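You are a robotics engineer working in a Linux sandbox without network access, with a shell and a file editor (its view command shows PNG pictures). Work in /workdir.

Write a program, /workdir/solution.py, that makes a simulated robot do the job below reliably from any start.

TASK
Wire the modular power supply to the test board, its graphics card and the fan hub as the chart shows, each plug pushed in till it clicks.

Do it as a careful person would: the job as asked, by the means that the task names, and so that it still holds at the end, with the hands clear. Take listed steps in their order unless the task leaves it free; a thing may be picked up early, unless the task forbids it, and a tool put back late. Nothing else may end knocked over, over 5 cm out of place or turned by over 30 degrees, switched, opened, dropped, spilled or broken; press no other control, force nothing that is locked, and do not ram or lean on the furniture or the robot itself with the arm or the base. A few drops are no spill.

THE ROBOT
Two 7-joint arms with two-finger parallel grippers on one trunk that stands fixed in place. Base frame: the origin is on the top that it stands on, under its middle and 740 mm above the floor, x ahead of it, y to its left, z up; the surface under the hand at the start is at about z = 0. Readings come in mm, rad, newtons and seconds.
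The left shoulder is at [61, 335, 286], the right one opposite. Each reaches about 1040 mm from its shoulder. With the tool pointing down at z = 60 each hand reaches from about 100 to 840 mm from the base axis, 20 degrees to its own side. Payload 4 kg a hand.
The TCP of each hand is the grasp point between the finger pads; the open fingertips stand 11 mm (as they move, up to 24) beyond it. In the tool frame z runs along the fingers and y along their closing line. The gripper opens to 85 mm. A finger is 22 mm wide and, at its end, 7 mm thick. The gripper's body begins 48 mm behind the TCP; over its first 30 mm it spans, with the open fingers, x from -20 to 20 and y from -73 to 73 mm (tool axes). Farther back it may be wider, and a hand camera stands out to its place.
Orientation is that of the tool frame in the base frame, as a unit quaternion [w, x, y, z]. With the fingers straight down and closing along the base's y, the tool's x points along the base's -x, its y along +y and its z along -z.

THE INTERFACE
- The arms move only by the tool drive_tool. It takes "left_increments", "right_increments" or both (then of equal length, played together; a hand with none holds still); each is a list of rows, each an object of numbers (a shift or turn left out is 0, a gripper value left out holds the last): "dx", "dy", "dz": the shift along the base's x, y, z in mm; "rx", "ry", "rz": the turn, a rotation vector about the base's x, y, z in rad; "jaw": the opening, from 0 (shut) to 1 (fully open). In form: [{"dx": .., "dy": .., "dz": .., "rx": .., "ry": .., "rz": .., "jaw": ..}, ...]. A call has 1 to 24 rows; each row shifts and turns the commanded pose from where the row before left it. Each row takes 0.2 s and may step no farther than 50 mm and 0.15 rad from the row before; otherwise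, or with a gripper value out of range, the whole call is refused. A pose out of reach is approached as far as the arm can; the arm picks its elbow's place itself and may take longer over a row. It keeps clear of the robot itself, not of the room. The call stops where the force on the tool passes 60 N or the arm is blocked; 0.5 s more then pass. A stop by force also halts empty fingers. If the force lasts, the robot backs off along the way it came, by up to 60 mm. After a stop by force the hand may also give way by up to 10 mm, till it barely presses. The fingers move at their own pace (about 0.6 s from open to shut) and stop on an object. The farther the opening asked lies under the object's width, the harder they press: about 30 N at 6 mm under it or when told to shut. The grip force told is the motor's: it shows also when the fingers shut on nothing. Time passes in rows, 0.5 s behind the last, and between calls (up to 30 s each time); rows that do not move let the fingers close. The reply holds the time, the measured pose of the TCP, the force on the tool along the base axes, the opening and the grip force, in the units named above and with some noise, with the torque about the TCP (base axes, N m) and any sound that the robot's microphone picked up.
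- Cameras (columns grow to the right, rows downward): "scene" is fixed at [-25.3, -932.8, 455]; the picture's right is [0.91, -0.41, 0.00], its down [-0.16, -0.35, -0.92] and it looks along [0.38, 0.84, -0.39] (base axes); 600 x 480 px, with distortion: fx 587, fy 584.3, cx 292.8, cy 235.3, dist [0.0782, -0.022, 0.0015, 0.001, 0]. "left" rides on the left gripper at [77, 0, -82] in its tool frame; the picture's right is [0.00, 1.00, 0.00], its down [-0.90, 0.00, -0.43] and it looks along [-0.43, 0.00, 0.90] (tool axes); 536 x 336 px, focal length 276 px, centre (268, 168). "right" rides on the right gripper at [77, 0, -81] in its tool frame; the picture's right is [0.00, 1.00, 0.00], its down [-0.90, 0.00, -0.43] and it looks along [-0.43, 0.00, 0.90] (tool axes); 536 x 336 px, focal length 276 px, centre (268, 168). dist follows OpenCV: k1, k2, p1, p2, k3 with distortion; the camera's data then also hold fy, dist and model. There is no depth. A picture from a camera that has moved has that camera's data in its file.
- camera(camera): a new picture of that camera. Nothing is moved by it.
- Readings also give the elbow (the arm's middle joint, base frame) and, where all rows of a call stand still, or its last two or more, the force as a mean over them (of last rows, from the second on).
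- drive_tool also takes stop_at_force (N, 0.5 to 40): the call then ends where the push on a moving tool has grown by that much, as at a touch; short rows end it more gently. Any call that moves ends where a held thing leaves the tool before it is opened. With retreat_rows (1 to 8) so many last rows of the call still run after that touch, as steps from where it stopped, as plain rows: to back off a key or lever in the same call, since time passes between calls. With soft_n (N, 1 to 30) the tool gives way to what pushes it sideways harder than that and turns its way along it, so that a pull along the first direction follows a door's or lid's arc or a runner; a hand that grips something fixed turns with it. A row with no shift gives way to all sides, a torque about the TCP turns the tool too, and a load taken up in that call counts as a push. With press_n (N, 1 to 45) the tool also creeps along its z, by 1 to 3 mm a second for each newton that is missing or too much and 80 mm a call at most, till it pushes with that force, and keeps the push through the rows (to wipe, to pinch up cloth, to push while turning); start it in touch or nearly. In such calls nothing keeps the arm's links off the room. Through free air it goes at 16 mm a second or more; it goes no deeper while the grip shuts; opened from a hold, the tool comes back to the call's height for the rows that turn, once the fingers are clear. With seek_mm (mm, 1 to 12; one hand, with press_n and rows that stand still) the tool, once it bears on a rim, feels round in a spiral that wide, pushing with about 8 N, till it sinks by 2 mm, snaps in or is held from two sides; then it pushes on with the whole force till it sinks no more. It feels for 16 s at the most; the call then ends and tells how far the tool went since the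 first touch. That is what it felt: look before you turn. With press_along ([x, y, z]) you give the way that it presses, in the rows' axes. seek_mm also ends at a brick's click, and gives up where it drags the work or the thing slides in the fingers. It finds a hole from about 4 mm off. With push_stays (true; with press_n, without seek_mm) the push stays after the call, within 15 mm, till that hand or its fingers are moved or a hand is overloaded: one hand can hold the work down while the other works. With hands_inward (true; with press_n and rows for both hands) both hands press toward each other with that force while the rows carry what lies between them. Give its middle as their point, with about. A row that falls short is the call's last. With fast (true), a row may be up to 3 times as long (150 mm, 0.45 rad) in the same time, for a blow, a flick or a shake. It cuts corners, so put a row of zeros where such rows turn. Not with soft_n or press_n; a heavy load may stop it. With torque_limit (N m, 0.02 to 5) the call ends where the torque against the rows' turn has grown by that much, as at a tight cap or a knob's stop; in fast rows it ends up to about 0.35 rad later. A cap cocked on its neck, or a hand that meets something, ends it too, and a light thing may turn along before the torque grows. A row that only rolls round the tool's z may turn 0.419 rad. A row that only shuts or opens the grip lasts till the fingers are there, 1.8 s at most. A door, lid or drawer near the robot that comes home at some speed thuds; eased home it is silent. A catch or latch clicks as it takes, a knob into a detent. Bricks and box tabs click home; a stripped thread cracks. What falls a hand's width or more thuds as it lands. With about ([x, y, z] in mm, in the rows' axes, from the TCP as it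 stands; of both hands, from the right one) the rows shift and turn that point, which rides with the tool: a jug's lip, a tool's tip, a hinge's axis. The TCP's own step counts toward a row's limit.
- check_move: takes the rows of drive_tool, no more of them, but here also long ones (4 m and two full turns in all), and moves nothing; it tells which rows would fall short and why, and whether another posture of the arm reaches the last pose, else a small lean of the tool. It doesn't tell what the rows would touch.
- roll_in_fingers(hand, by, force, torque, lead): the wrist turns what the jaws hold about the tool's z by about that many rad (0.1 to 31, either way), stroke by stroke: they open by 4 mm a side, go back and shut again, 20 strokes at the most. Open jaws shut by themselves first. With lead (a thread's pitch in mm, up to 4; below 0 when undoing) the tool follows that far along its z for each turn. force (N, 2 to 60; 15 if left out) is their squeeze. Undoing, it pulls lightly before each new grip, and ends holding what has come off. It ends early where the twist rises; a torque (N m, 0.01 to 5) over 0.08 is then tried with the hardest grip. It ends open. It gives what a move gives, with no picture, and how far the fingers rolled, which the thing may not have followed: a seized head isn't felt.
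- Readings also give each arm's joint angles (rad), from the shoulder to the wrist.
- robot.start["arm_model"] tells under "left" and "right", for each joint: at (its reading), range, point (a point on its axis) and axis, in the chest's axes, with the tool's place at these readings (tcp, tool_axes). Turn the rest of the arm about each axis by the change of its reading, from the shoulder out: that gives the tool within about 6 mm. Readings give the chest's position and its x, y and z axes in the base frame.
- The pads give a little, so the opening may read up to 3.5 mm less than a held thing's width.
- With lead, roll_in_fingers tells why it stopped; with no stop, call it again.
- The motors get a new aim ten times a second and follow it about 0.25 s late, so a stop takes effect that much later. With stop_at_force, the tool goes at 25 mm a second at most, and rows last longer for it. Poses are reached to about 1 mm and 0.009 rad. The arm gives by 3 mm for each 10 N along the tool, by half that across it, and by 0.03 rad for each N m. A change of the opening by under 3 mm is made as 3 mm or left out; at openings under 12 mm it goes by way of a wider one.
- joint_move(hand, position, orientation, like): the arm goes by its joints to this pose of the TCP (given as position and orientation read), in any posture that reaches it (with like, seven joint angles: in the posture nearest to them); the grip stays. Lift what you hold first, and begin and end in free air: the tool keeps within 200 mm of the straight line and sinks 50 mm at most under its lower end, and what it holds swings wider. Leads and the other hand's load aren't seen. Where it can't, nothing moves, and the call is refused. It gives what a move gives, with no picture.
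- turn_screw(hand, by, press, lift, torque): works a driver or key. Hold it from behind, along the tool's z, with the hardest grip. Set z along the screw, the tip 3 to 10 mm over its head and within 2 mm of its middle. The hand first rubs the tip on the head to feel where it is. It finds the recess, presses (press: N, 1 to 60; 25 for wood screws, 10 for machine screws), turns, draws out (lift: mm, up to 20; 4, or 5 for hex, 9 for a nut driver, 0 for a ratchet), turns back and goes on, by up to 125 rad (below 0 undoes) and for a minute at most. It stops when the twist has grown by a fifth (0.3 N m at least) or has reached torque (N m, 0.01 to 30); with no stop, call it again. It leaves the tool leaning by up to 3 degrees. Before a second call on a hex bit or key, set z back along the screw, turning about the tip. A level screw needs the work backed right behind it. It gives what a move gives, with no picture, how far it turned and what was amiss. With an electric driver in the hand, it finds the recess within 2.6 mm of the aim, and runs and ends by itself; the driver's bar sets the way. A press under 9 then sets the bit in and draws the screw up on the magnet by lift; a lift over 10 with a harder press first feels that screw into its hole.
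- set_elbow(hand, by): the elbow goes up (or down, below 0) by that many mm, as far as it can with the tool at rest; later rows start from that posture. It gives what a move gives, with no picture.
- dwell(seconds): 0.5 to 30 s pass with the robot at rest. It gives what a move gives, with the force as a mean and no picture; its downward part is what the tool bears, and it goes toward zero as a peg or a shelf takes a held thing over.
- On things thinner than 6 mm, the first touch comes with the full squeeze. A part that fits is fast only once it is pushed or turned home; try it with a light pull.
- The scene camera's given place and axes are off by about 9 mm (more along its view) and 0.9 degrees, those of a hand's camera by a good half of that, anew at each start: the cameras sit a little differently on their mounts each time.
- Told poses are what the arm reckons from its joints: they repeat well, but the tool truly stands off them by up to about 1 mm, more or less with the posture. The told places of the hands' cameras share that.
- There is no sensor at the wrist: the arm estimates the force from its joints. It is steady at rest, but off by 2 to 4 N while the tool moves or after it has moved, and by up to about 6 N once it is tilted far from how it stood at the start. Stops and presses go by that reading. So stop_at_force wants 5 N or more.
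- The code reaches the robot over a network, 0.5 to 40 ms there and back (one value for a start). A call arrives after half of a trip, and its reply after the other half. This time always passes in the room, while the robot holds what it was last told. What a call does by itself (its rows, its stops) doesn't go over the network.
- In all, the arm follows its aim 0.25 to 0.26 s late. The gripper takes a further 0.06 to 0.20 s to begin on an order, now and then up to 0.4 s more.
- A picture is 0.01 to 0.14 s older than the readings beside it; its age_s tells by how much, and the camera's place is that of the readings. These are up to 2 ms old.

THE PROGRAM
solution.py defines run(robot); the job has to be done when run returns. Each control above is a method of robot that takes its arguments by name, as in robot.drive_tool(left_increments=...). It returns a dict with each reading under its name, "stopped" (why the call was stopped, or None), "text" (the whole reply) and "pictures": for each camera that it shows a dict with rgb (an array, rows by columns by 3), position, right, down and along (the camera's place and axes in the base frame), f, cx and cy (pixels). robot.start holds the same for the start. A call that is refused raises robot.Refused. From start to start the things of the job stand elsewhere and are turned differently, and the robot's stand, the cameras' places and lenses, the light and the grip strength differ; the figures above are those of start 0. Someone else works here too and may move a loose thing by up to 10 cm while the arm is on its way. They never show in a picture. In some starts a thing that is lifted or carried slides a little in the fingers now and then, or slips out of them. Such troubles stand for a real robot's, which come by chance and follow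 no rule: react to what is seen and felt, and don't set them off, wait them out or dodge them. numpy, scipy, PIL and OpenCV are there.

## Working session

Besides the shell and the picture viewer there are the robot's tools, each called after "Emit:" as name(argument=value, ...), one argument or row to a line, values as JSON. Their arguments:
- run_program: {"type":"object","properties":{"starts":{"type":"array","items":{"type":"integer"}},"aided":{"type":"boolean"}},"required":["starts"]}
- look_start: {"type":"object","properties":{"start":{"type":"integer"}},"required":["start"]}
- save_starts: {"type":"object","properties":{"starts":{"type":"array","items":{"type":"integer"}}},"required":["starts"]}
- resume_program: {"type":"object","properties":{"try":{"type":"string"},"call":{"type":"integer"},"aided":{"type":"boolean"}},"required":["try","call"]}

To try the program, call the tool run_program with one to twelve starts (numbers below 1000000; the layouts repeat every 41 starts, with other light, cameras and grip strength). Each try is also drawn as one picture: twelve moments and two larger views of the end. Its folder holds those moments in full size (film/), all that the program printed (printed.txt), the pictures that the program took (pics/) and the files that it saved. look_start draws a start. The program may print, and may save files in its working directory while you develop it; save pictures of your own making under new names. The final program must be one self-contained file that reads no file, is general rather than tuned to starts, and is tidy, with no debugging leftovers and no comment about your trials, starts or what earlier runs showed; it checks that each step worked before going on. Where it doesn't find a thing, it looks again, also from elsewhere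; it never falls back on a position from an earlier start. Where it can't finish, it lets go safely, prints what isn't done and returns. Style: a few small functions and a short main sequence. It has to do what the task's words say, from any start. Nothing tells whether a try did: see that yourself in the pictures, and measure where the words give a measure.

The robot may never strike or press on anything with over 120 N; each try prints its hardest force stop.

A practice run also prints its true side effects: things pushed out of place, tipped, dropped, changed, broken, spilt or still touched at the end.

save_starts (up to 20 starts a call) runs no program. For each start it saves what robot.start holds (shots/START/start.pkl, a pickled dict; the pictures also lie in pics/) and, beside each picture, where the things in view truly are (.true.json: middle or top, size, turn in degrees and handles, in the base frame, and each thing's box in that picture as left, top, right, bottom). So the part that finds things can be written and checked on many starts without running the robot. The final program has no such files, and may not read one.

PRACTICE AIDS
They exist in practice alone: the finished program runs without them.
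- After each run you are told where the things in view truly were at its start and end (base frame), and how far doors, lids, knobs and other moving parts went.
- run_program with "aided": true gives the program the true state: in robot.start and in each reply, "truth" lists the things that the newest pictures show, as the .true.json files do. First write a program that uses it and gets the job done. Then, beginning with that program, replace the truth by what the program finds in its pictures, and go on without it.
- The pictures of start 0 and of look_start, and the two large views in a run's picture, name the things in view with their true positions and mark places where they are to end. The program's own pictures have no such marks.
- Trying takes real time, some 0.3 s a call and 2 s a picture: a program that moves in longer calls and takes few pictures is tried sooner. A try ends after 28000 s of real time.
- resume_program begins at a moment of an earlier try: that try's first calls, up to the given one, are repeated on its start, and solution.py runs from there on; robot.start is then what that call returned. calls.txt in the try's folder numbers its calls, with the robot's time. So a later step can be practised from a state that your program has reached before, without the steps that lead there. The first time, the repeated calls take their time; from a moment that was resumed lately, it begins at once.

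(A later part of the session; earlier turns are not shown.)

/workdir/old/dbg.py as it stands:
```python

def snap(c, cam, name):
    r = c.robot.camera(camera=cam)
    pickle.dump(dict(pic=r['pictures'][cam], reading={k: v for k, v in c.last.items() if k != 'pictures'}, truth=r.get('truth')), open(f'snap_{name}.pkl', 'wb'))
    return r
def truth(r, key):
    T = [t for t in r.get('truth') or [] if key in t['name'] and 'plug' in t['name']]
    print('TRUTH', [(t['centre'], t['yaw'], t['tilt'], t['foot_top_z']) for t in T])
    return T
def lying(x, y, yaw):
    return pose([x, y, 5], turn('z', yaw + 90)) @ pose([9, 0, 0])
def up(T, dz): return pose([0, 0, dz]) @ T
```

```bash
cd /workdir && cat p7_plan.py
```

```text
# ---------------------------------------------------------------- choosing grips and ways

PLAY = 7
HALF_TURN = pose(axes=turn('z', 180))


def finger_points(width):
    """Points on the fingers, both shut on that width and open around it."""
    pad = [(x, y, z) for x in (-11, -5.5, 0, 5.5, 11) for y in (0.5, PLAY + 7) for z in (0, 7, 16, 27)]
    link = [(x * side, PLAY + y, z) for side in (-1, 1) for x, y, z in ((8, 15, 9), (8, 15, 22), (14, 22, 38), (14, 0, 38), (14, 24, 52))]
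    return np.array([(x, side * (width / 2 + y), tip(width) - z) for x, y, z in pad + link for side in (-1, 1)])


def grip_table(colour):
    """Tool poses in a plug's frame that hold it by its body, by its nose or by its wires."""
    half, nose, across, table = WIDTH[colour] / 2, NOSE[colour], pose(axes=turn('x', 90)), {'body': [], 'nose': [], 'wire': []}
    holds = (('body', (-13, 0), 5, 2 * half, pose()), ('nose', (2, 9.5), nose, 2 * half - 2.8, pose()),
             ('nose', (2, 9.5), min(half - 1.4, 8), 9 + nose, raised(across, (9 - nose) / 2)),
             ('wire', (-48, -34), 3, WIRE[colour], pose()), ('wire', (-48, -34), 3, WIRE[colour], across))
    for (kind, (rear, front), high, width, plane), lean in itertools.product(holds, range(-180, 180, 10)):
        face = np.mgrid[rear + 0.25:front:0.5, 0:1, -high + 0.25:high:0.5].reshape(3, -1).T
        spared = np.mgrid[-28:2.1, 0:1, -high - 1:high + 1.1].reshape(3, -1).T
        for aside, deep in itertools.product(np.arange(-10.5, 11, 1.5), np.arange(0, 10, 1.0)):
            G = ahead((rear + front) / 2) @ pose(axes=turn('YX', -lean, 180)) @ pose([aside, 0, deep - tip(width)])
            under = lambda points, rim: ((np.abs((local := apply(inv(G), points))[:, 0]) < 11 - rim) & (local[:, 2] < tip(width) - rim)).sum() / 4
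            area = under(face, 0.6)
            if area > 15 and (kind == 'body' or not under(spared, 0)):
                table[kind].append(Record(pose=plane @ G, width=width, kind=kind, way=(width, plane[1, 1].round(), lean), weak=40 / np.sqrt(area) + abs(aside) / 20))
    return table


GRIPS = {colour: grip_table(colour) for colour in WIDTH}


def grip_costs(cell, grips, P):
    """How badly each grip points or crowds the things around a plug at P."""
    tools, costs = P @ np.array([grip.pose for grip in grips]), np.full(len(grips), float(BLOCKED))
    for width in {grip.width for grip in grips}:
        some = (tools[:, 2, 2] < -0.3) & [grip.width == width for grip in grips]
        gaps = cell.clearance(apply(tools[some], finger_points(width))).min(1)
        costs[some] = crowding(gaps - 0.4, 4) / 3 + BLOCKED * (gaps < 0.4) + 3 * (1 + tools[some, 2, 2])
    return costs


def best_grips(cell, grips, *poses):
    """For each direction the grip that does best at all these poses of the plug, with the camera on either side."""
    costs, best = sum(grip_costs(cell, grips, P) for P in poses) + [grip.weak for grip in grips], {}
    for k in np.argsort(costs)[:(costs < BLOCKED).sum()]:
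        best.setdefault(grips[k].way, k)
    return [Record(**{**vars(grips[k]), 'pose': grips[k].pose @ side, 'cost': costs[k]}) for k in list(best.values())[:7] for side in (pose(), HALF_TURN)]


def squared(P):
    """A plug's pose as level jaws would roll it."""
    roll = np.degrees(np.arctan2(P[2, 1], P[2, 2]))
    return P if abs(P[2, 0]) > 0.85 else P @ pose(axes=turn('x', np.round(roll / 90) * 90 - roll))


def route(cell, start, goal):
    """Plug poses from a start to a goal, over the things between them."""
    for height in range(55, 220, 25):
        a, b = (raised(P, max(0, height - P[2, 3])) for P in (start, goal))
        if cell.clearance(np.linspace(a[:3, 3], b[:3, 3], 20)).min() > 45:
            break
    return [P for P, after in ((a, start), (b, goal)) if P[2, 3] > after[2, 3] + 5] + [goal]


def approach(cell, P, socket):
    return route(cell, P, socket @ ahead(-45)) + [socket]


def strain(job, poses):
    """A cost for plug poses that would pull at the lead's other end."""
    if job.anchor is None:
        return np.zeros(len(poses))
    return crowding(LEAD[job.colour] - 70 - norm(apply(poses, [-55., 0, 0]) - apply(job.anchor, [-55., 0, 0]), axis=-1), 80)


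def clash(first, second):
    """Whether two hands with these grips on one plug would touch."""
    balls = [apply(grip.pose, HAND_BALLS[:, :3]) for grip in (first, second)]
    fingers = apply(inv(first.pose) @ second.pose, finger_points(second.width))
    return ((norm(balls[0][:, None] - balls[1], axis=-1) - HAND_BALLS[:, 3:] - HAND_BALLS[:, 3]).min() < 3
            or min(parts_gap(fingers, hand_parts(first.width + play)).min() for play in (0, 2 * PLAY)) < 1.5)


def standoff(tool):
    """Where a hand waits before it takes a plug from the other one."""
    return tool @ pose([22, 0, -60])


def plan_direct(job, arm, grip, P, q):
    """The cost of taking the held plug from P straight into the socket."""
    cost = grip_costs(arm.cell, [grip], job.socket @ ahead(-3))[0]
    if grip.kind != 'body' or cost >= BLOCKED:
        return BLOCKED
    return cost + arm.plan(between(*(np.array([P] + approach(arm.cell, P, job.socket)) @ grip.pose)), q, [arm.other.rest])[0]


def plan_handover(job, giver, grip, P, q, tries=5):
    """The best place and grip for the other hand to take the plug over and bring it to the socket."""
    cell, taker, n = giver.cell, giver.other, 6000
    takes = [take for take in job.takes if not clash(grip, take)]
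    best = Record(cost=BLOCKED)
    if grip.kind != 'nose' or not takes:
        return best
    which, rolls = random.integers(len(takes), size=n), 90 * random.integers(4, size=n) + 12 * random.normal(size=n)
    places = pose((P[:3, 3] + job.socket[:3, 3]) / 2 * [1, 1, 0] + random.uniform([-160, -200, 90], [100, 200, 190], (n, 3)),
                  turn('ZYX', random.uniform(0, 360, n), random.uniform(-45, 100, n), rolls))
    gives, tools = places @ grip.pose, places @ np.array([take.pose for take in takes])[which]
    costs = (np.array([take.cost for take in takes])[which] + 2 * (angle(places, P) + angle(places, job.socket)) + strain(job, places)
             + sum(norm(places[:, :3, 3] - T[:3, 3], axis=1) for T in (P, job.socket)) / 100
             + 8 * (np.maximum(gives[:, 2, 2] + 0.7, 0) + np.maximum(tools[:, 2, 2] + 0.7, 0) + np.abs(tools[:, 2, 1])) + 6 * (tools[:, 2, 0] < 0))
    few = np.argsort(costs)[:500]
    costs[few] += crowding(cell.clearance(places[few, :3, 3]) - 45, 40)
    for k in few[np.argsort(costs[few] + giver.roughly(gives[few]) + taker.roughly(standoff(tools[few])))[:tries]]:
        cost, chain = giver.plan(between(*(np.array([P] + route(cell, P, places[k])) @ grip.pose)), q, [taker.rest])
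        if costs[k] + cost < best.cost:
            path = [standoff(tools[k]), tools[k]] + between(*(np.array([places[k]] + approach(cell, places[k], job.socket)) @ takes[which[k]].pose))
            more, postures = taker.plan(path, None, [chain[-1], chain[-1], giver.rest])
            if costs[k] + cost + more < best.cost:
                best = Record(cost=costs[k] + cost + more, place=places[k], take=takes[which[k]], posture=postures[0])
    return best


def clutter(views, points):
    """The share of points that something loose lies on."""
    evidence, seen = np.array([view.glance('wire', points.reshape(-1, 3), 0) for view in views]).transpose(1, 0, 2)
    return np.clip(np.where(seen, evidence, 0.3).min(0), 0, 1).reshape(points.shape[:-1]).mean(-1)


def pick_options(job, arm, plug, P, views):
    """Grips on a plug, taken as lying at P, with their costs: those for the socket, those for a handover and the remaining ones."""
    cell, grips, options = arm.cell, GRIPS[job.colour], []
    for use, some in enumerate((best_grips(cell, grips['body'], P, job.socket), best_grips(cell, grips['nose'], P),
                                best_grips(cell, grips['body'], P)[:4] + best_grips(cell, grips['wire'], P)[:4])):
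        for grip in some:
            tool = P @ grip.pose
            onward = raised(P, 80) if use else job.socket
            effort, chain = arm.plan([tool @ pose([0, 0, -60]), tool] + between(tool, onward @ grip.pose), None, [arm.other.rest])
            landing = [(x, side * (grip.width / 2 + y), tip(grip.width)) for x in (-10, -5, 0, 5, 10) for y in (4, 9, 14) for side in (-1, 1)]
            cost = (grip.cost + 40 * clutter(views, apply(tool, landing)) + norm(change(P, job.socket)[0]) / 8 + 25 * angle(P, plug)
                    + 12 * job.tried.count(grip.way))
            if effort < BLOCKED:
                options.append(Record(use=use, cost=cost, effort=effort, arm=arm, grip=grip, plug=plug, level=P, postures=chain))
    return options


def plan_pick(cell, job, plugs, views):
    """Which plug to take, with which hand, grip and posture."""
    options = [option for plug, arm in itertools.product(plugs, cell.arms) for P in [squared(plug)] + [plug] * int(angle(plug, squared(plug)) > 0.1)
               for option in pick_options(job, arm, plug, P, views)]
    best = Record(total=np.inf)
    for (use, least), arm in itertools.product(enumerate((0, 15, 70)), cell.arms):
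        for option in sorted((option for option in options if option.use == use and option.arm is arm), key=lambda option: option.cost + option.effort)[:5]:
            if option.cost + least < best.total:
                start = (job, arm, option.grip, option.level, option.postures[1])
                option.total = option.cost + option.effort / 2 + (plan_direct(*start) if use == 0 else plan_handover(*start).cost if use == 1 else least)
                print('  option', use, arm.name, option.grip.way, option.grip.pose[:3, 0].round(1), round(option.cost, 1), round(option.effort, 1), round(option.total, 1))  # dbg
                best = min(best, option, key=lambda option: option.total)
    if not options:
        raise Trouble(f'no hand can get at the {job.colour} plug')
    return best


def plan_lay_down(job, arm):
    """Tool poses that bring the held plug to a free place on the table."""
    cell, P, n = arm.cell, arm.plug, 4000
    places = pose(P[:3, 3] * [1, 1, 0] + random.uniform(-250, 250, (n, 3)) * [1, 1, 0],
                  turn('ZYX', random.uniform(0, 360, n), random.uniform(-30, 60, n), 90 * random.integers(4, size=n) + 15 * random.normal(size=n)))
    lowest = apply(places, np.r_[CORNERS[job.colour], apply(arm.grip.pose, finger_points(arm.grip.width))])[..., 2].min(1)
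    places[:, 2, 3] += 6 - lowest
    tools, around = places @ arm.grip.pose, places[:, None, :3, 3] * [1, 1, 0] + np.mgrid[-45:46:15, -45:46:15, 3:4].reshape(3, -1).T
    costs = (3 * angle(places, P) + norm(places[:, :3, 3] - P[:3, 3], axis=1) / 50 + strain(job, places) + 8 * np.abs(places[:, 2, 0]) + 8 * np.abs(places[:, 2, 1])
             + 10 * np.maximum(tools[:, 2, 2] + 0.7, 0) + 40 * clutter(job.views, around) + arm.roughly(raised(tools, 40))
             + 4 * crowding(cell.clearance(places[:, :3, 3], table=False) - 30, 70))
    ways = [np.array(route(cell, P, raised(places[k], 15)) + [places[k]]) @ arm.grip.pose for k in np.argsort(costs)[:15]]
    efforts = [arm.plan(between(arm.tool, *way), arm.joints)[0] for way in ways]
    return ways[np.argmin(np.sort(costs)[:15] + efforts)]
```

```bash
cd /workdir && cat p8_act.py dbg.py
```

```text
# ---------------------------------------------------------------- handling plugs

def depth(job, P):
    """How far a plug's nose is in the socket; very negative if it is not before it."""
    x, y, z = (inv(job.socket) @ P)[:3, 3]
    return x + 9.5 if np.hypot(y, z) < 8 and angle(P, job.socket) < 0.4 else -100


def close_on(arm, grip, plug, level):
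    """Shuts the jaws on a plug. They bring it to the pose `level`, unless they catch it by its edges."""
    extra = arm.jaws(0) - grip.width
    if not -4 < extra < 4.5:
        arm.jaws(grip.width + 2 * PLAY)
        raise Trouble('the jaws missed the plug')
    arm.grip = Record(**{**vars(grip), 'pose': inv(level if extra < 0.9 else plug) @ arm.tool, 'width': arm.width, 'askew': extra >= 0.9})


def release(arm):
    arm.jaws(arm.grip.width + 2 * PLAY)
    arm.grip = None


def check_hold(arm):
    if arm.width < max(arm.grip.width - 4.5, 1):
        arm.grip = None
        raise Trouble('the plug slipped out of the fingers')


def pick(cell, job):
    """Finds a loose plug of the job's lead and lifts it. Returns the arm that holds it."""
    choice = plan_pick(cell, job, *find_plugs(cell, job))
    arm, grip = choice.arm, choice.grip
    print(' pick', choice.use, arm.name, grip.kind, grip.way, six(choice.plug), round(choice.total))  # dbg
    job.near = choice.plug[:3, 3]
    job.tried.append(grip.way)
    arm.other.retire()
    arm.jaws(grip.width + 2 * PLAY)
    arm.reach(choice.level @ grip.pose @ pose([0, 0, -60]), choice.postures[0])
    arm.shift(choice.level @ grip.pose @ pose([0, 0, -30]))
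    seen, there = refit(job.colour, [arm.see()], choice.plug, [0.8, 0.8, 0.4, 2, 2, 2])
    if not there:
        raise Trouble('the plug is no longer there')
    plug, level = (pose(seen[:3, 3], P[:3, :3]) for P in (choice.plug, choice.level))
    arm.shift(level @ grip.pose @ pose([0, 0, -15]))
    arm.shift(level @ grip.pose, 3, stop_at_force=8)
    close_on(arm, grip, plug, level)
    arm.shift(pose(-20 * job.socket[:3, 0] if depth(job, plug) > -2 else [0, 0, 25]) @ arm.tool)
    return arm


def gauge(job, arm, views):
    """Corrects the grip by how the plug is seen to sit in the fingers."""
    check_hold(arm)
    loose = 8 if arm.grip.askew else 1.5
    doubt = [2.5, 1, 2.5, loose, 10, loose] if abs(arm.grip.pose[1, 1]) > 0.7 else [2.5, 2.5, 1, loose, loose, 10]
    arm.grip.pose = inv(refit(job.colour, views, arm.plug, doubt)[0]) @ arm.tool


def hand_over(job, giver):
    """Passes the plug to the other hand and returns that arm."""
    taker, plan = giver.other, plan_handover(job, giver, giver.grip, giver.plug, giver.joints, 30)
    if plan.cost >= BLOCKED:
        raise Trouble('the plug must be taken anew')
    print(' handover', round(plan.cost), six(plan.place), plan.take.way, plan.take.pose[:3, 0].round(1))  # dbg
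    giver.follow(*(np.array(route(giver.cell, giver.plug, plan.place)) @ giver.grip.pose))
    taker.jaws(plan.take.width + 3 * PLAY)
    taker.reach(standoff(plan.place @ plan.take.pose), plan.posture)
    gauge(job, giver, [giver.see(), taker.see()])
    giver.shift(plan.place @ giver.grip.pose)
    taker.shift(plan.place @ plan.take.pose @ pose([0, 0, -22]))
    gauge(job, giver, [giver.see(), taker.see()])
    P, away = giver.plug, giver.plug @ ahead(12) @ giver.grip.pose @ pose([0, 0, -20])
    taker.shift(P @ plan.take.pose, 3, stop_at_force=8)
    close_on(taker, plan.take, P, P)
    release(giver)
    giver.shift(away)
    giver.shift(away @ pose([0, 0, -60]))
    giver.retire()
    return taker


def bring(job, arm):
    """Carries the held plug before its socket and has both cameras tell how it sits in the fingers."""
    socket = job.socket
    *way, last = np.array(approach(arm.cell, arm.plug, socket)) @ arm.grip.pose
    arm.follow(*way, then=[last])
    check_hold(arm)
    views = [arm.see()]
    with suppress(Trouble):
        side = socket[:3, 1] * np.sign(socket[:3, 1] @ (arm.other.shoulder - socket[:3, 3]))
        views.append(arm.other.look(apply(arm.plug, [6., 0, 0]), 190, side + 0.6 * socket[:3, 2] + [0, 0, 0.5], views))
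    arm.other.retire()
    gauge(job, arm, views)


def unload(arm, idle):
    """Gives way until the hand bears no more than `idle`."""
    for _ in range(8):
        force = arm.read('contact_force') - idle
        if norm(force) < 4:
            break
        arm.drive([dict(zip(('dx', 'dy', 'dz'), (0.4 * force).tolist()))])


def press(job, arm, forces, **options):
    """Pushes into the socket ever harder, until the click."""
    for force in forces:
        if not arm.cell.heard('snap'):
            arm.drive([{}] * 5, press_n=force, press_along=job.socket[:3, 0].tolist(), **options)


def push_from_behind(job, arm):
    """Pushes a plug that sticks in its socket home, with the jaws closed behind its body."""
    tool, width = arm.tool, arm.grip.width
    release(arm)
    arm.shift(pose(-25 * job.socket[:3, 0]) @ tool)
    arm.jaws(max(width - 16, WIRE[job.colour] + 2))
    idle = arm.read('contact_force')
    arm.shift(tool, 2, stop_at_force=6)
    press(job, arm, (20, 30, 38, 45))
    unload(arm, idle)
    arm.jaws(width + 2 * PLAY)


def insert(job, arm):
    """Lines the held plug up with its socket and pushes it in till it clicks."""
    for _ in range(2):
        arm.shift(job.socket @ ahead(-14) @ arm.grip.pose)
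    arm.cell.sounds.clear()
    idle = arm.read('contact_force')
    note('ready', job.colour, arm.plug, LOG.refresh(arm.name))  # dbg
    arm.shift(job.socket @ ahead(1) @ arm.grip.pose, 1, stop_at_force=6)
    d = [depth(job, arm.plug)]  # dbg
    press(job, arm, (12,))
    d += [depth(job, arm.plug)]  # dbg
    if depth(job, arm.plug) < 2:
        press(job, arm, (14,), seek_mm=4)
        d += ['seek', depth(job, arm.plug)]  # dbg
    press(job, arm, (18, 23))
    print(' depth', *[k if k == 'seek' else round(k, 1) for k in d + [depth(job, arm.plug)]], (inv(job.socket) @ arm.plug)[1:3, 3].round(1), arm.cell.heard('snap'))  # dbg
    unload(arm, idle)
    if arm.cell.heard('snap'):
        release(arm)
    elif depth(job, arm.plug) > 1.5:
        push_from_behind(job, arm)
    if not arm.cell.heard('snap'):
        raise Trouble('the plug did not click')


def free_hands(cell, job):
    """Lays down what the hands still hold and brings the arms to their waiting places."""
    for arm in sorted(cell.arms, key=lambda arm: arm.grip is not None):
        with suppress(Trouble):
            if arm.grip:
                check_hold(arm)
                if depth(job, arm.plug) > -20:
                    arm.shift(pose(-35 * job.socket[:3, 0]) @ arm.tool)
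                arm.follow(*(way := plan_lay_down(job, arm))[:-1])
                arm.shift(way[-1], 3, stop_at_force=8)
                job.near = arm.plug[:3, 3]
                print(' laid', six(arm.plug))  # dbg
        with suppress(Trouble):
            if arm.grip:
                release(arm)
            if arm.room(apply(arm.tool, arm.fingers)).min() < 45:
                arm.shift(arm.tool @ pose([0, 0, -70]))
            arm.retire()


def connect(cell, job):
    """One attempt to put a plug of the job's lead into the job's socket."""
    measure_fixture(cell, job.fixture, cell.socket(job.fixture, job.colour))
    job.socket = cell.socket(job.fixture, job.colour)
    job.anchor = next((cell.things[key][0] for key in cell.things if key[1] == job.colour), None)
    job.takes = best_grips(cell, GRIPS[job.colour]['body'], job.socket)
    arm = pick(cell, job)
    if arm.grip.kind != 'wire':
        gauge(job, arm, [arm.see()])
    if plan_direct(job, arm, arm.grip, arm.plug, arm.joints) >= BLOCKED:
        arm = hand_over(job, arm)
    bring(job, arm)
    insert(job, arm)
    cell.things[job.fixture, job.colour] = job.socket, plug_parts(job.colour)


def run(robot):
    cell = Cell(robot)
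    survey(cell)
    near = {colour: np.array([330., 300 * side, 0]) for colour, side in zip(WIDTH, (-1, -1, 1, 1))}
    for colour, fixture in (('black', 'power supply'), ('black', 'test board'), ('blue', 'power supply'), ('blue', 'fan hub'),
                            ('white', 'test board'), ('white', 'power supply'), ('red', 'test board'), ('red', 'power supply')):
        job = Record(colour=colour, fixture=fixture, near=near[colour], tried=[])
        for attempt in range(4):
            print(' JOB', colour, fixture, attempt)  # dbg
            try:
                connect(cell, job)
                near[colour] = (job.near + job.socket[:3, 3]) / 2 * [1, 1, 0]
                print(f'ok {colour[:3]}-{fixture[0]}')  # dbg
                break
            except Trouble as trouble:
                print(f'{colour[:3]}-{fixture[0]}: {trouble}')
            finally:
                free_hands(cell, job)

import pickle, time, traceback, warnings
warnings.filterwarnings('ignore')
class Logger:
    """development wrapper: logs each call, saves pictures with readings and truth"""
    def __init__(self, robot):
        self.r, self.start, self.Refused, self.last, self.n, self.k = robot, robot.start, robot.Refused, robot.start, 0, 0
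        self.truth = robot.start.get('truth'); self.alltruth = {}; self.cell = None; self.notes = []
    def refresh(self, cam):
        self.camera(camera=cam); return ''
    def record(self, name, kw, r):
        slim = lambda r: r and {k: v for k, v in r.items() if k not in ('pictures', 'arm_model', 'truth')}
        with open('calls.pkl', 'ab') as f: pickle.dump((self.k, name, kw, slim(self.last), slim(r)), f)
    def state(self):
        c = self.cell
        return c and dict(things=dict(c.things), lens={a.name: a.lens for a in c.arms}, tint={a.name: a.tint for a in c.arms}, rest={a.name: a.rest for a in c.arms}, grip={a.name: a.grip for a in c.arms}, call=self.k)
    def __getattr__(self, name):
        def f(**kw):
            self.k += 1
            try:
                r = getattr(self.r, name)(**kw)
            except self.r.Refused as e:
                self.record(name, kw, None); print(f'    #{self.k} REFUSED', name, str(e)[:300]); raise
            if name != 'camera': self.record(name, kw, r)
            if name == 'camera':
                pickle.dump(dict(cam=kw['camera'], pic=r['pictures'][kw['camera']], reading={k: v for k, v in self.last.items() if k not in ('pictures', 'arm_model')}, truth=r.get('truth'), state=self.state()), open(f'snap_{self.n:03d}.pkl', 'wb'))
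                self.truth = r.get('truth')
                for nm in {t['name'] for t in self.truth or []}: self.alltruth[nm] = [t for t in self.truth if t['name'] == nm]
                print(f'    #{self.k} snap {self.n} {kw["camera"]}'); self.n += 1
                return r
            self.last = r
            h = kw.get('hand') or ('left' if 'left_increments' in kw else 'right')
            opts = {k: (np.round(v, 2).tolist() if k == 'press_along' else v) for k, v in kw.items() if k not in ('hand', 'position', 'orientation', 'like') and not k.endswith('increments')}
            extra = {k: v for k, v in r.items() if not k.startswith(('left', 'right', 'chest', 'stop', 'hardest')) and k not in ('t', 'text', 'pictures', 'truth')}
            if name == 'joint_move':
                print(f'    #{self.k} jm', h[0], r['t'], r[h + '_position'], 'e', round(float(norm(np.subtract(r[h + '_position'], kw['position']))), 1), 'q', np.round(r[h + '_joint angles'], 1).tolist(), 'dq', round(float(np.abs(np.subtract(r[h + '_joint angles'], kw['like'])).max()), 2), 'F', r[h + '_contact_force'], 'w', r[h + '_width'], (r['stopped'] or '')[:200], extra or '')
            else:
                print(f'    #{self.k} dr', h[0], r['t'], r[h + '_position'], 'F', r[h + '_contact_force'], 'T', r[h + '_ft_torque'], 'w', r[h + '_width'], r[h + '_gripper_force'], opts or '', (r['stopped'] or '')[:110], extra or '')
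            return r
        return f

def six(T): return np.r_[T[:3, 3], np.degrees(Rot.from_matrix(T[:3, :3]).as_rotvec())].round(1)
np.set_printoptions(suppress=True, precision=2, linewidth=200, legacy='1.25')
def note(what, colour, P, *more):
    ts = [t for t in LOG.truth or [] if t['name'].startswith(colour) and 'plug' in t['name']]
    c = apply(P, [-9., 0, 2]); txt = ''
    if ts:
        t = min(ts, key=lambda t: norm(c - t['centre']))
        txt = f"| truth-est {((t['centre'] - c) @ P[:3, :3]).round(1)} yaw {t['yaw'] + 90} tilt {t['tilt']} z {t['foot_top_z']}"
    ypr = Rot.from_matrix(P[:3, :3]).as_euler('ZYX', degrees=True).round().astype(int)
    print(' ', what, colour, P[:3, 3].round(1), ypr, *more, txt)
    LOG.notes.append((LOG.n - 1, what, colour, P)); pickle.dump(LOG.notes, open('notes.pkl', 'wb'))
_init = Cell.__init__
def _hook(self, robot):
    _init(self, robot); robot.cell = self
Cell.__init__ = _hook
def restore(robot, state):
    robot.start.setdefault('pictures', {}).update({n: dict(position=[0, 0, 0], right=[1, 0, 0], down=[0, 1, 0], along=[0, 0, 1]) for n in ('left', 'right')})
    cell = Cell(robot); cell.things = dict(state['things'])
    for a in cell.arms:
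        a.lens, a.tint, a.rest, a.grip = state['lens'][a.name], state['tint'][a.name], state.get('rest', {}).get(a.name, a.joints), state.get('grip', {}).get(a.name)
    return cell
_run = run
def run(robot):
    global LOG
    import sys
    out = sys.stdout
    sys.stdout = open('log.txt', 'w', buffering=1)
    LOG = Logger(robot)
    try:
        _run(LOG)
    except Exception:
        print(traceback.format_exc())
    sys.stdout.close(); sys.stdout = out
    text = open('log.txt').read()
    print(text.count('\nok '), 'ok;', text.count("'pop"), 'pops;', '; '.join(l[:60] for l in text.split('\n') if l and not l.startswith((' ', 'ok', 'bench')))[-330:])
```

```bash
cd /workdir && cat ms.py t10.py t11.py lg2.sh seg.sh lg.sh; ls runs; ./lg2.sh 017_start9 | head -30
```

```text
import sys
exec(open('/workdir/lib.py').read())
run=sys.argv[1]; ns=eval(sys.argv[2]); cols=int(sys.argv[3]); sc=float(sys.argv[4]) if len(sys.argv)>4 else 1
ims=[]
for n in ns:
    im=(255*(snap(run,n)['pic']['rgb']/255.)**0.75).astype(np.uint8); im=cv2.resize(im,None,fx=sc,fy=sc,interpolation=cv2.INTER_AREA)
    cv2.putText(im,str(n),(3,14),0,.5,(255,255,0),1); ims.append(im)
mont(ims,cols,'/workdir/v/a.png')
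from lib import *
run=sys.argv[1]; which=eval(sys.argv[2])
N=pickle.load(open(f'runs/{run}/notes.pkl','rb'))
ev=[(N[i-1],N[i]) for i in range(len(N)) if N[i][1]=='ready']
ims=[]
for k in which:
    (n,_,c,P),(m,_,_,R)=ev[k]
    for j,T in ((n-1,P),(n,P),(m,R)):
        s=snap(run,j); v=rview(s)
        socks=[(Shape(socket_parts(c),2),s['state']['things'][f][0]@FIXTURES[f].sockets[c],(255,255,0)) for f in FIXTURES if c in FIXTURES[f].sockets]
        d=norm(v.camera[:3,3]-T[:3,3]); h=276*(38 if c!='black' else 45)/d
        im=draw(v,[(PLUGS[c],T)]+socks,apply(T,[[10,0,0]]),h,170/h,0.6,h*1.3); im=cv2.resize(im,(442,340)); cv2.putText(im,f'{j}',(3,14),0,.5,(255,255,0),1); ims.append(im)
mont(ims,3,'v/a.png')
from lib import *
def fake(s):
    c=Cell.__new__(Cell); c.last=dict(s['reading']); c.things=dict(s['state']['things'])
    c.last['pictures']={n:dict(position=[0,0,0],right=[1,0,0],down=[0,1,0],along=[0,0,1]) for n in ('left','right')}
    c.left,c.right=c.arms=Arm(c,'left'),Arm(c,'right')
    for a in c.arms:
        a.lens=s['state']['lens'][a.name]; a.tint=s['state']['tint'][a.name]
        a.rest=s['state']['rest'][a.name] if 'rest' in s['state'] else np.array([.8,-.3,.5,2,.1,1.4,2.7] if a.side>0 else [-1.4,.6,-2.3,2,.4,1.6,2.2])
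    return c
if __name__=='__main__':
  for run in ('017_start3','017_start9'):
    N=pickle.load(open(f'runs/{run}/notes.pkl','rb'))
    n,_,col,P=[k for k in N if k[1]=='plug' and k[2]=='red'][-1]
    c=fake(snap(run,n)); print(run,six(P).round(),P[:3,0].round(2),P[:3,2].round(2), six(inv(c.things['test board'][0])@P).round())
    for kind in ('body','nose','wire'):
        for Q in (P,squared(P)):
            g=best_grips(c,GRIPS['red'][kind],Q); print(kind,[(k.way,round(k.cost,1),[round(a.plan([Q@k.pose],None,[a.other.rest])[0]) for a in c.arms]) for k in g[:6]])
#!/bin/bash
grep -E '^ (pick|depth|laid|JOB|handover)|^  ready|^[a-zA-Z]' runs/$1/log.txt | sed -E 's/^  ready [a-z]+ \[[^]]*\] \[[^]]*\] +\| truth-est/  rdy/; s/ z \[.*//; s/ +/ /g;' | awk '/^ JOB/{printf "\n"; next} {printf "%s |", substr($0,1,75)}'; echo
#!/bin/bash
# seg.sh run "pattern" occurrence before after
n=$(grep -n -- "$2" runs/$1/log.txt | sed -n "${3}p" | cut -d: -f1)
sed -n "$((n-$4)),$((n+$5))p" runs/$1/log.txt | sed -E "s/, 'press_along': \[[^]]*\]//; s/stopped in row ([0-9]+) \((left|right) hand\): /STOP\1 /; s/the force on the tool changed by as much as was asked.*/touch/; s/^ +//; s/, /,/g; s/ T \[[^]]*\]//; s/'//g" | cut -c1-${6:-150}
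#!/bin/bash
# brief log
grep -vE '^    #|option|^  spot|^  File|^    [a-z~^]' runs/$1/log.txt | cut -c1-${2:-150}
002_start1
004_start10
005_start10
006_start10
007_start10
008_start10
009_start10
010_start10
011_start10
012_start0
012_start12
012_start14
012_start17
012_start20
012_start21
012_start25
012_start26
012_start3
012_start38
012_start5
012_start9
013_start3
014_start3
015_start12
015_start17
015_start25
015_start26
015_start9
016_start10
016_start17
016_start3
017_start10
017_start17
017_start3
017_start9
018_start3
bench [ 416.2 -194.1 0. 0. 0. 0.7] [0.32 0.45] |
 pick 0 right body (52.4, 1.0, -10) [ 306.1 -407.1 4.7 0.1 -0.9 27. ] 53 |bla-p: the plug must be taken anew | laid [ 419. -356. 12.8 3.1 5.5 19.5] |
 pick 1 right nose (49.6, 1.0, 10) [ 414.4 -353.9 5.9 0.3 -2.3 29.8] 55 | handover 21 [ 229.8 -190.6 178.9 -5.3 57.7 4.6] (52.4, 1.0, 50) [-0.6 -0.  |bla-p: the jaws missed the plug | laid [ 393.7 -430.6 11.8 2.5 15. -16.3] |
 pick 0 left body (52.4, 1.0, 70) [ 395.7 -425.6 5. 0.1 -0.5 -10.9] 58 |bla-p: the left arm did not get there: None |
 pick 0 left body (52.4, 1.0, 60) [ 396.1 -425.6 5.1 0.9 -2.2 -10.5] 57 |bla-p: the left arm did not get there: None |
 pick 1 right nose (49.6, 1.0, 0) [ 395.4 -426.4 4.7 -0.5 -0.7 -10.8] 75 | handover 17 [ 275.8 -273.1 183.4 31.1 43. -67.2] (52.4, 1.0, 90) [0. 0. 1. |bla-t: the jaws missed the plug | laid [ 511.5 -371.9 16.4 23.6 24.7 -66.8] |
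 pick 1 right nose (49.6, 1.0, 10) [ 509.2 -364.3 12.9 -17.9 8.1 -64.9] 79 | handover 18 [ 364.5 -286.3 189.1 61.7 57.9 -78.2] (52.4, 1.0, 110) [-0.3 0 |bla-t: the plug slipped out of the fingers |
bla-t: no hand can get at the black plug |
 pick 2 right wire (12, 0.0, -10) [ 294. -152.4 26.9 -44.2 -43.1 65.5] 104 |bla-t: the plug must be taken anew | laid [ 368.7 -380.2 34.8 -69.9 -62.6 52.2] |
 pick 0 right body (22.6, 1.0, -10) [ 435.8 -489.8 5.2 -0.6 5.7 6.1] 64 |blu-p: the plug slipped out of the fingers |
 pick 1 right nose (19.8, 1.0, 0) [ 479.8 -492.5 13.5 1. 2.1 -4.1] 68 |blu-p: the jaws missed the plug |
 pick 0 right body (22.6, 1.0, -10) [ 478.9 -491.2 5.6 0.4 -2.8 -3.8] 67 |blu-p: the plug must be taken anew | laid [ 550.4 -546.1 12.6 1. -3.9 -17.9] |
 pick 2 right wire (6, 1.0, 0) [ 551.2 -546.9 5. 1. 0.8 -16. ] 124 |blu-p: the plug must be taken anew | laid [ 482. -645.2 18.7 6. -6.6 -33.9] |
 pick 0 right body (22.6, 1.0, 50) [ 474.8 -647. 8.9 23.5 14. -48. ] 80 | rdy [ 1.6 0.5 -0.6] yaw 0.0 tilt 1 | depth 0.7 2.0 6.8 [ 0.2 -0.7] True |ok blu-f |
 pick 1 right nose (16.0, 1.0, 20) [245.6 173. 5.3 -0.7 2.8 11.7] 60 | handover 16 [200.9 154.6 170.2 -1.7 70.5 1.1] (18.8, 1.0, 70) [-0.3 -0. -0 | rdy [ 0.1 0.1 -0.3] yaw 0.0 tilt 4 | depth 0.8 4.0 9.4 [-0.1 -0.6] True |ok whi-t |
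 pick 0 left body (18.8, 1.0, -30) [243.8 220.6 6.3 -8.6 12.2 59.1] 63 | rdy [ 8.7 -0.4 -0.6] yaw -1.0 tilt 84 | depth -8.1 -8.0 seek -5.1 -3.1 [1.8 2.5] False |whi-p: the plug did not click | laid [ 257.6 -152.6 24.4 -12.7 -28.5 4.4] |
 pick 0 right body (18.8, 1.0, 0) [ 281.1 -128.1 8.8 19.2 10.9 22.2] 22 | rdy [-0.2 0.7 0.2] yaw -1.0 tilt 88 | depth 1.7 2.5 4.8 [-1.1 0. ] False |ok whi-p |
 pick 1 left nose (11.8, 1.0, 10) [367.9 242.8 5.5 -1.5 1.3 26.4] 73 | handover 20 [351.6 128.9 181.9 -38.2 41.1 102.5] (14.6, 1.0, 100) [-0.2 0. | rdy [-0.3 -0.2 0.4] yaw 181.0 tilt 2 | depth 4.4 9.2 9.2 [-1.4 0.6] True |ok red-t |
red-p: no hand can get at the red plug |
red-p: no hand can get at the red plug |
red-p: no hand can get at the red plug |
red-p: no hand can get at the red plug |
```

```bash
cd /workdir && python ms.py 017_start9 "[24,25,26,27,48,49,50,51]" 3 0.9 && ./seg.sh 017_start9 " handover" 1 1 26 190
```

```text
refit black [ 412.  -353.5   28.9] [30  5  0] [-1.6  0.1 -1.6  0.1  7.   0.1] 0.32 0.79 | truth-est [1.  0.4 0.5] yaw 30.0 tilt 90 z [25.0,39.0]
handover 21 [ 229.8 -190.6  178.9   -5.3   57.7    4.6] (52.4,1.0,50) [-0.6 -0.  -0.8]
#110 jm r 177.8 [423.9,-346.5,127.4] e 0.7 q [2.2,-0.5,2.2,2.2,0.6,0.5,0.1] dq 0.08 F [0.3,-0.5,-1.9] w 49.6  
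#111 jm r 180.5 [339.3,-267.5,154.3] e 0.2 q [2.5,-0.6,2.0,2.1,0.5,1.1,-0.5] dq 0.07 F [1.4,-1.3,-1.9] w 49.6  
#112 jm r 182.9 [255.6,-187.4,181.8] e 0.6 q [2.8,-1.0,1.8,1.9,0.4,1.5,-1.1] dq 0.04 F [3.2,-1.2,-2.7] w 49.6  
#113 dr l 183.9 [260.4,299.9,340.1] F [1.4,-0.8,0.2] w 73.1 0.0   
#114 jm l 185.8 [376.7,121.8,385.7] e 0.4 q [0.9,0.0,0.3,1.6,-0.0,1.3,2.5] dq 0.04 F [2.2,-2.2,-0.9] w 73.1  
#115 jm l 187.6 [210.3,-27.4,287.9] e 0.6 q [1.2,0.3,0.1,1.5,-0.1,1.4,2.2] dq 0.05 F [2.7,1.0,0.9] w 73.1  
#116 jm l 189.2 [215.5,-189.1,265.9] e 0.5 q [1.2,0.6,0.0,1.2,-0.2,1.4,1.9] dq 0.04 F [1.2,2.1,1.0] w 73.1  
#117 snap 24 right
#118 snap 25 left
refit black [ 231.9 -190.6  178.8] [ 3 53 -4] [ 1.1 -0.4  1.3 -0.2 -4.8  0.1] 0.33 -0.06 | truth-est [-0.5  0.9 -0.9] yaw 7.0 tilt 38 z [167.0,206.0]
#119 dr r 190.5 [254.1,-187.8,179.4] F [3.2,-1.0,-1.9] w 49.6 30.5   
#120 dr l 191.4 [231.8,-188.7,224.8] F [0.8,0.6,1.3] w 73.1 0.1   
#121 snap 26 right
#122 snap 27 left
refit black [ 229.6 -190.7  179.4] [ 2 63 -5] [-0.8  0.2 -0.   0.3  5.6  0.3] 0.28 0.15 | truth-est [ 0.6  0.8 -1.8] yaw 7.0 tilt 34 z [167.0,207.0]
#123 dr l 193.7 [230.8,-189.6,219.4] F [0.7,-1.3,3.1] w 73.1 0.0 {stop_at_force: 8} STOP6 touch
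#124 dr l 195.1 [230.9,-189.3,220.8] F [-0.4,-1.1,6.2] w 9.2 30.5   
#125 dr l 196.2 [231.4,-189.4,220.6] F [0.3,-0.6,5.3] w 66.6 0.1   
bla-p: the jaws missed the plug
#126 dr l 197.3 [245.2,-184.2,288.0] F [3.1,-1.5,-0.5] w 66.6 0.0   
#127 jm l 198.9 [162.6,-123.6,331.7] e 0.7 q [1.2,0.4,0.0,1.3,-0.2,1.5,2.2] dq 0.04 F [1.9,-1.3,-0.9] w 66.6  
#128 jm l 201.2 [267.8,205.0,374.1] e 0.4 q [0.9,-0.2,0.3,1.8,0.1,1.5,2.6] dq 0.01 F [3.3,0.2,0.4] w 66.6  
#129 jm l 202.4 [259.9,301.0,340.0] e 1.0 q [0.8,-0.3,0.5,2.0,0.1,1.4,2.7] dq 0.02 F [0.8,-1.2,-1.3] w 66.6  
#130 jm r 204.5 [305.7,-270.8,143.0] e 0.3 q [2.6,-0.7,2.2,2.0,0.4,1.3,-0.7] dq 0.08 F [1.3,0.1,-1.5] w 49.6  
#131 jm r 206.1 [357.1,-353.2,108.1] e 0.5 q [2.4,-0.6,2.3,2.1,0.5,1.0,-0.6] dq 0.09 F [0.3,-0.5,-0.9] w 49.6  
#132 jm r 208.1 [408.5,-435.3,73.6] e 0.4 q [2.3,-0.6,2.6,2.2,0.6,0.5,-0.6] dq 0.11 F [0.1,1.2,-0.6] w 49.6  
```

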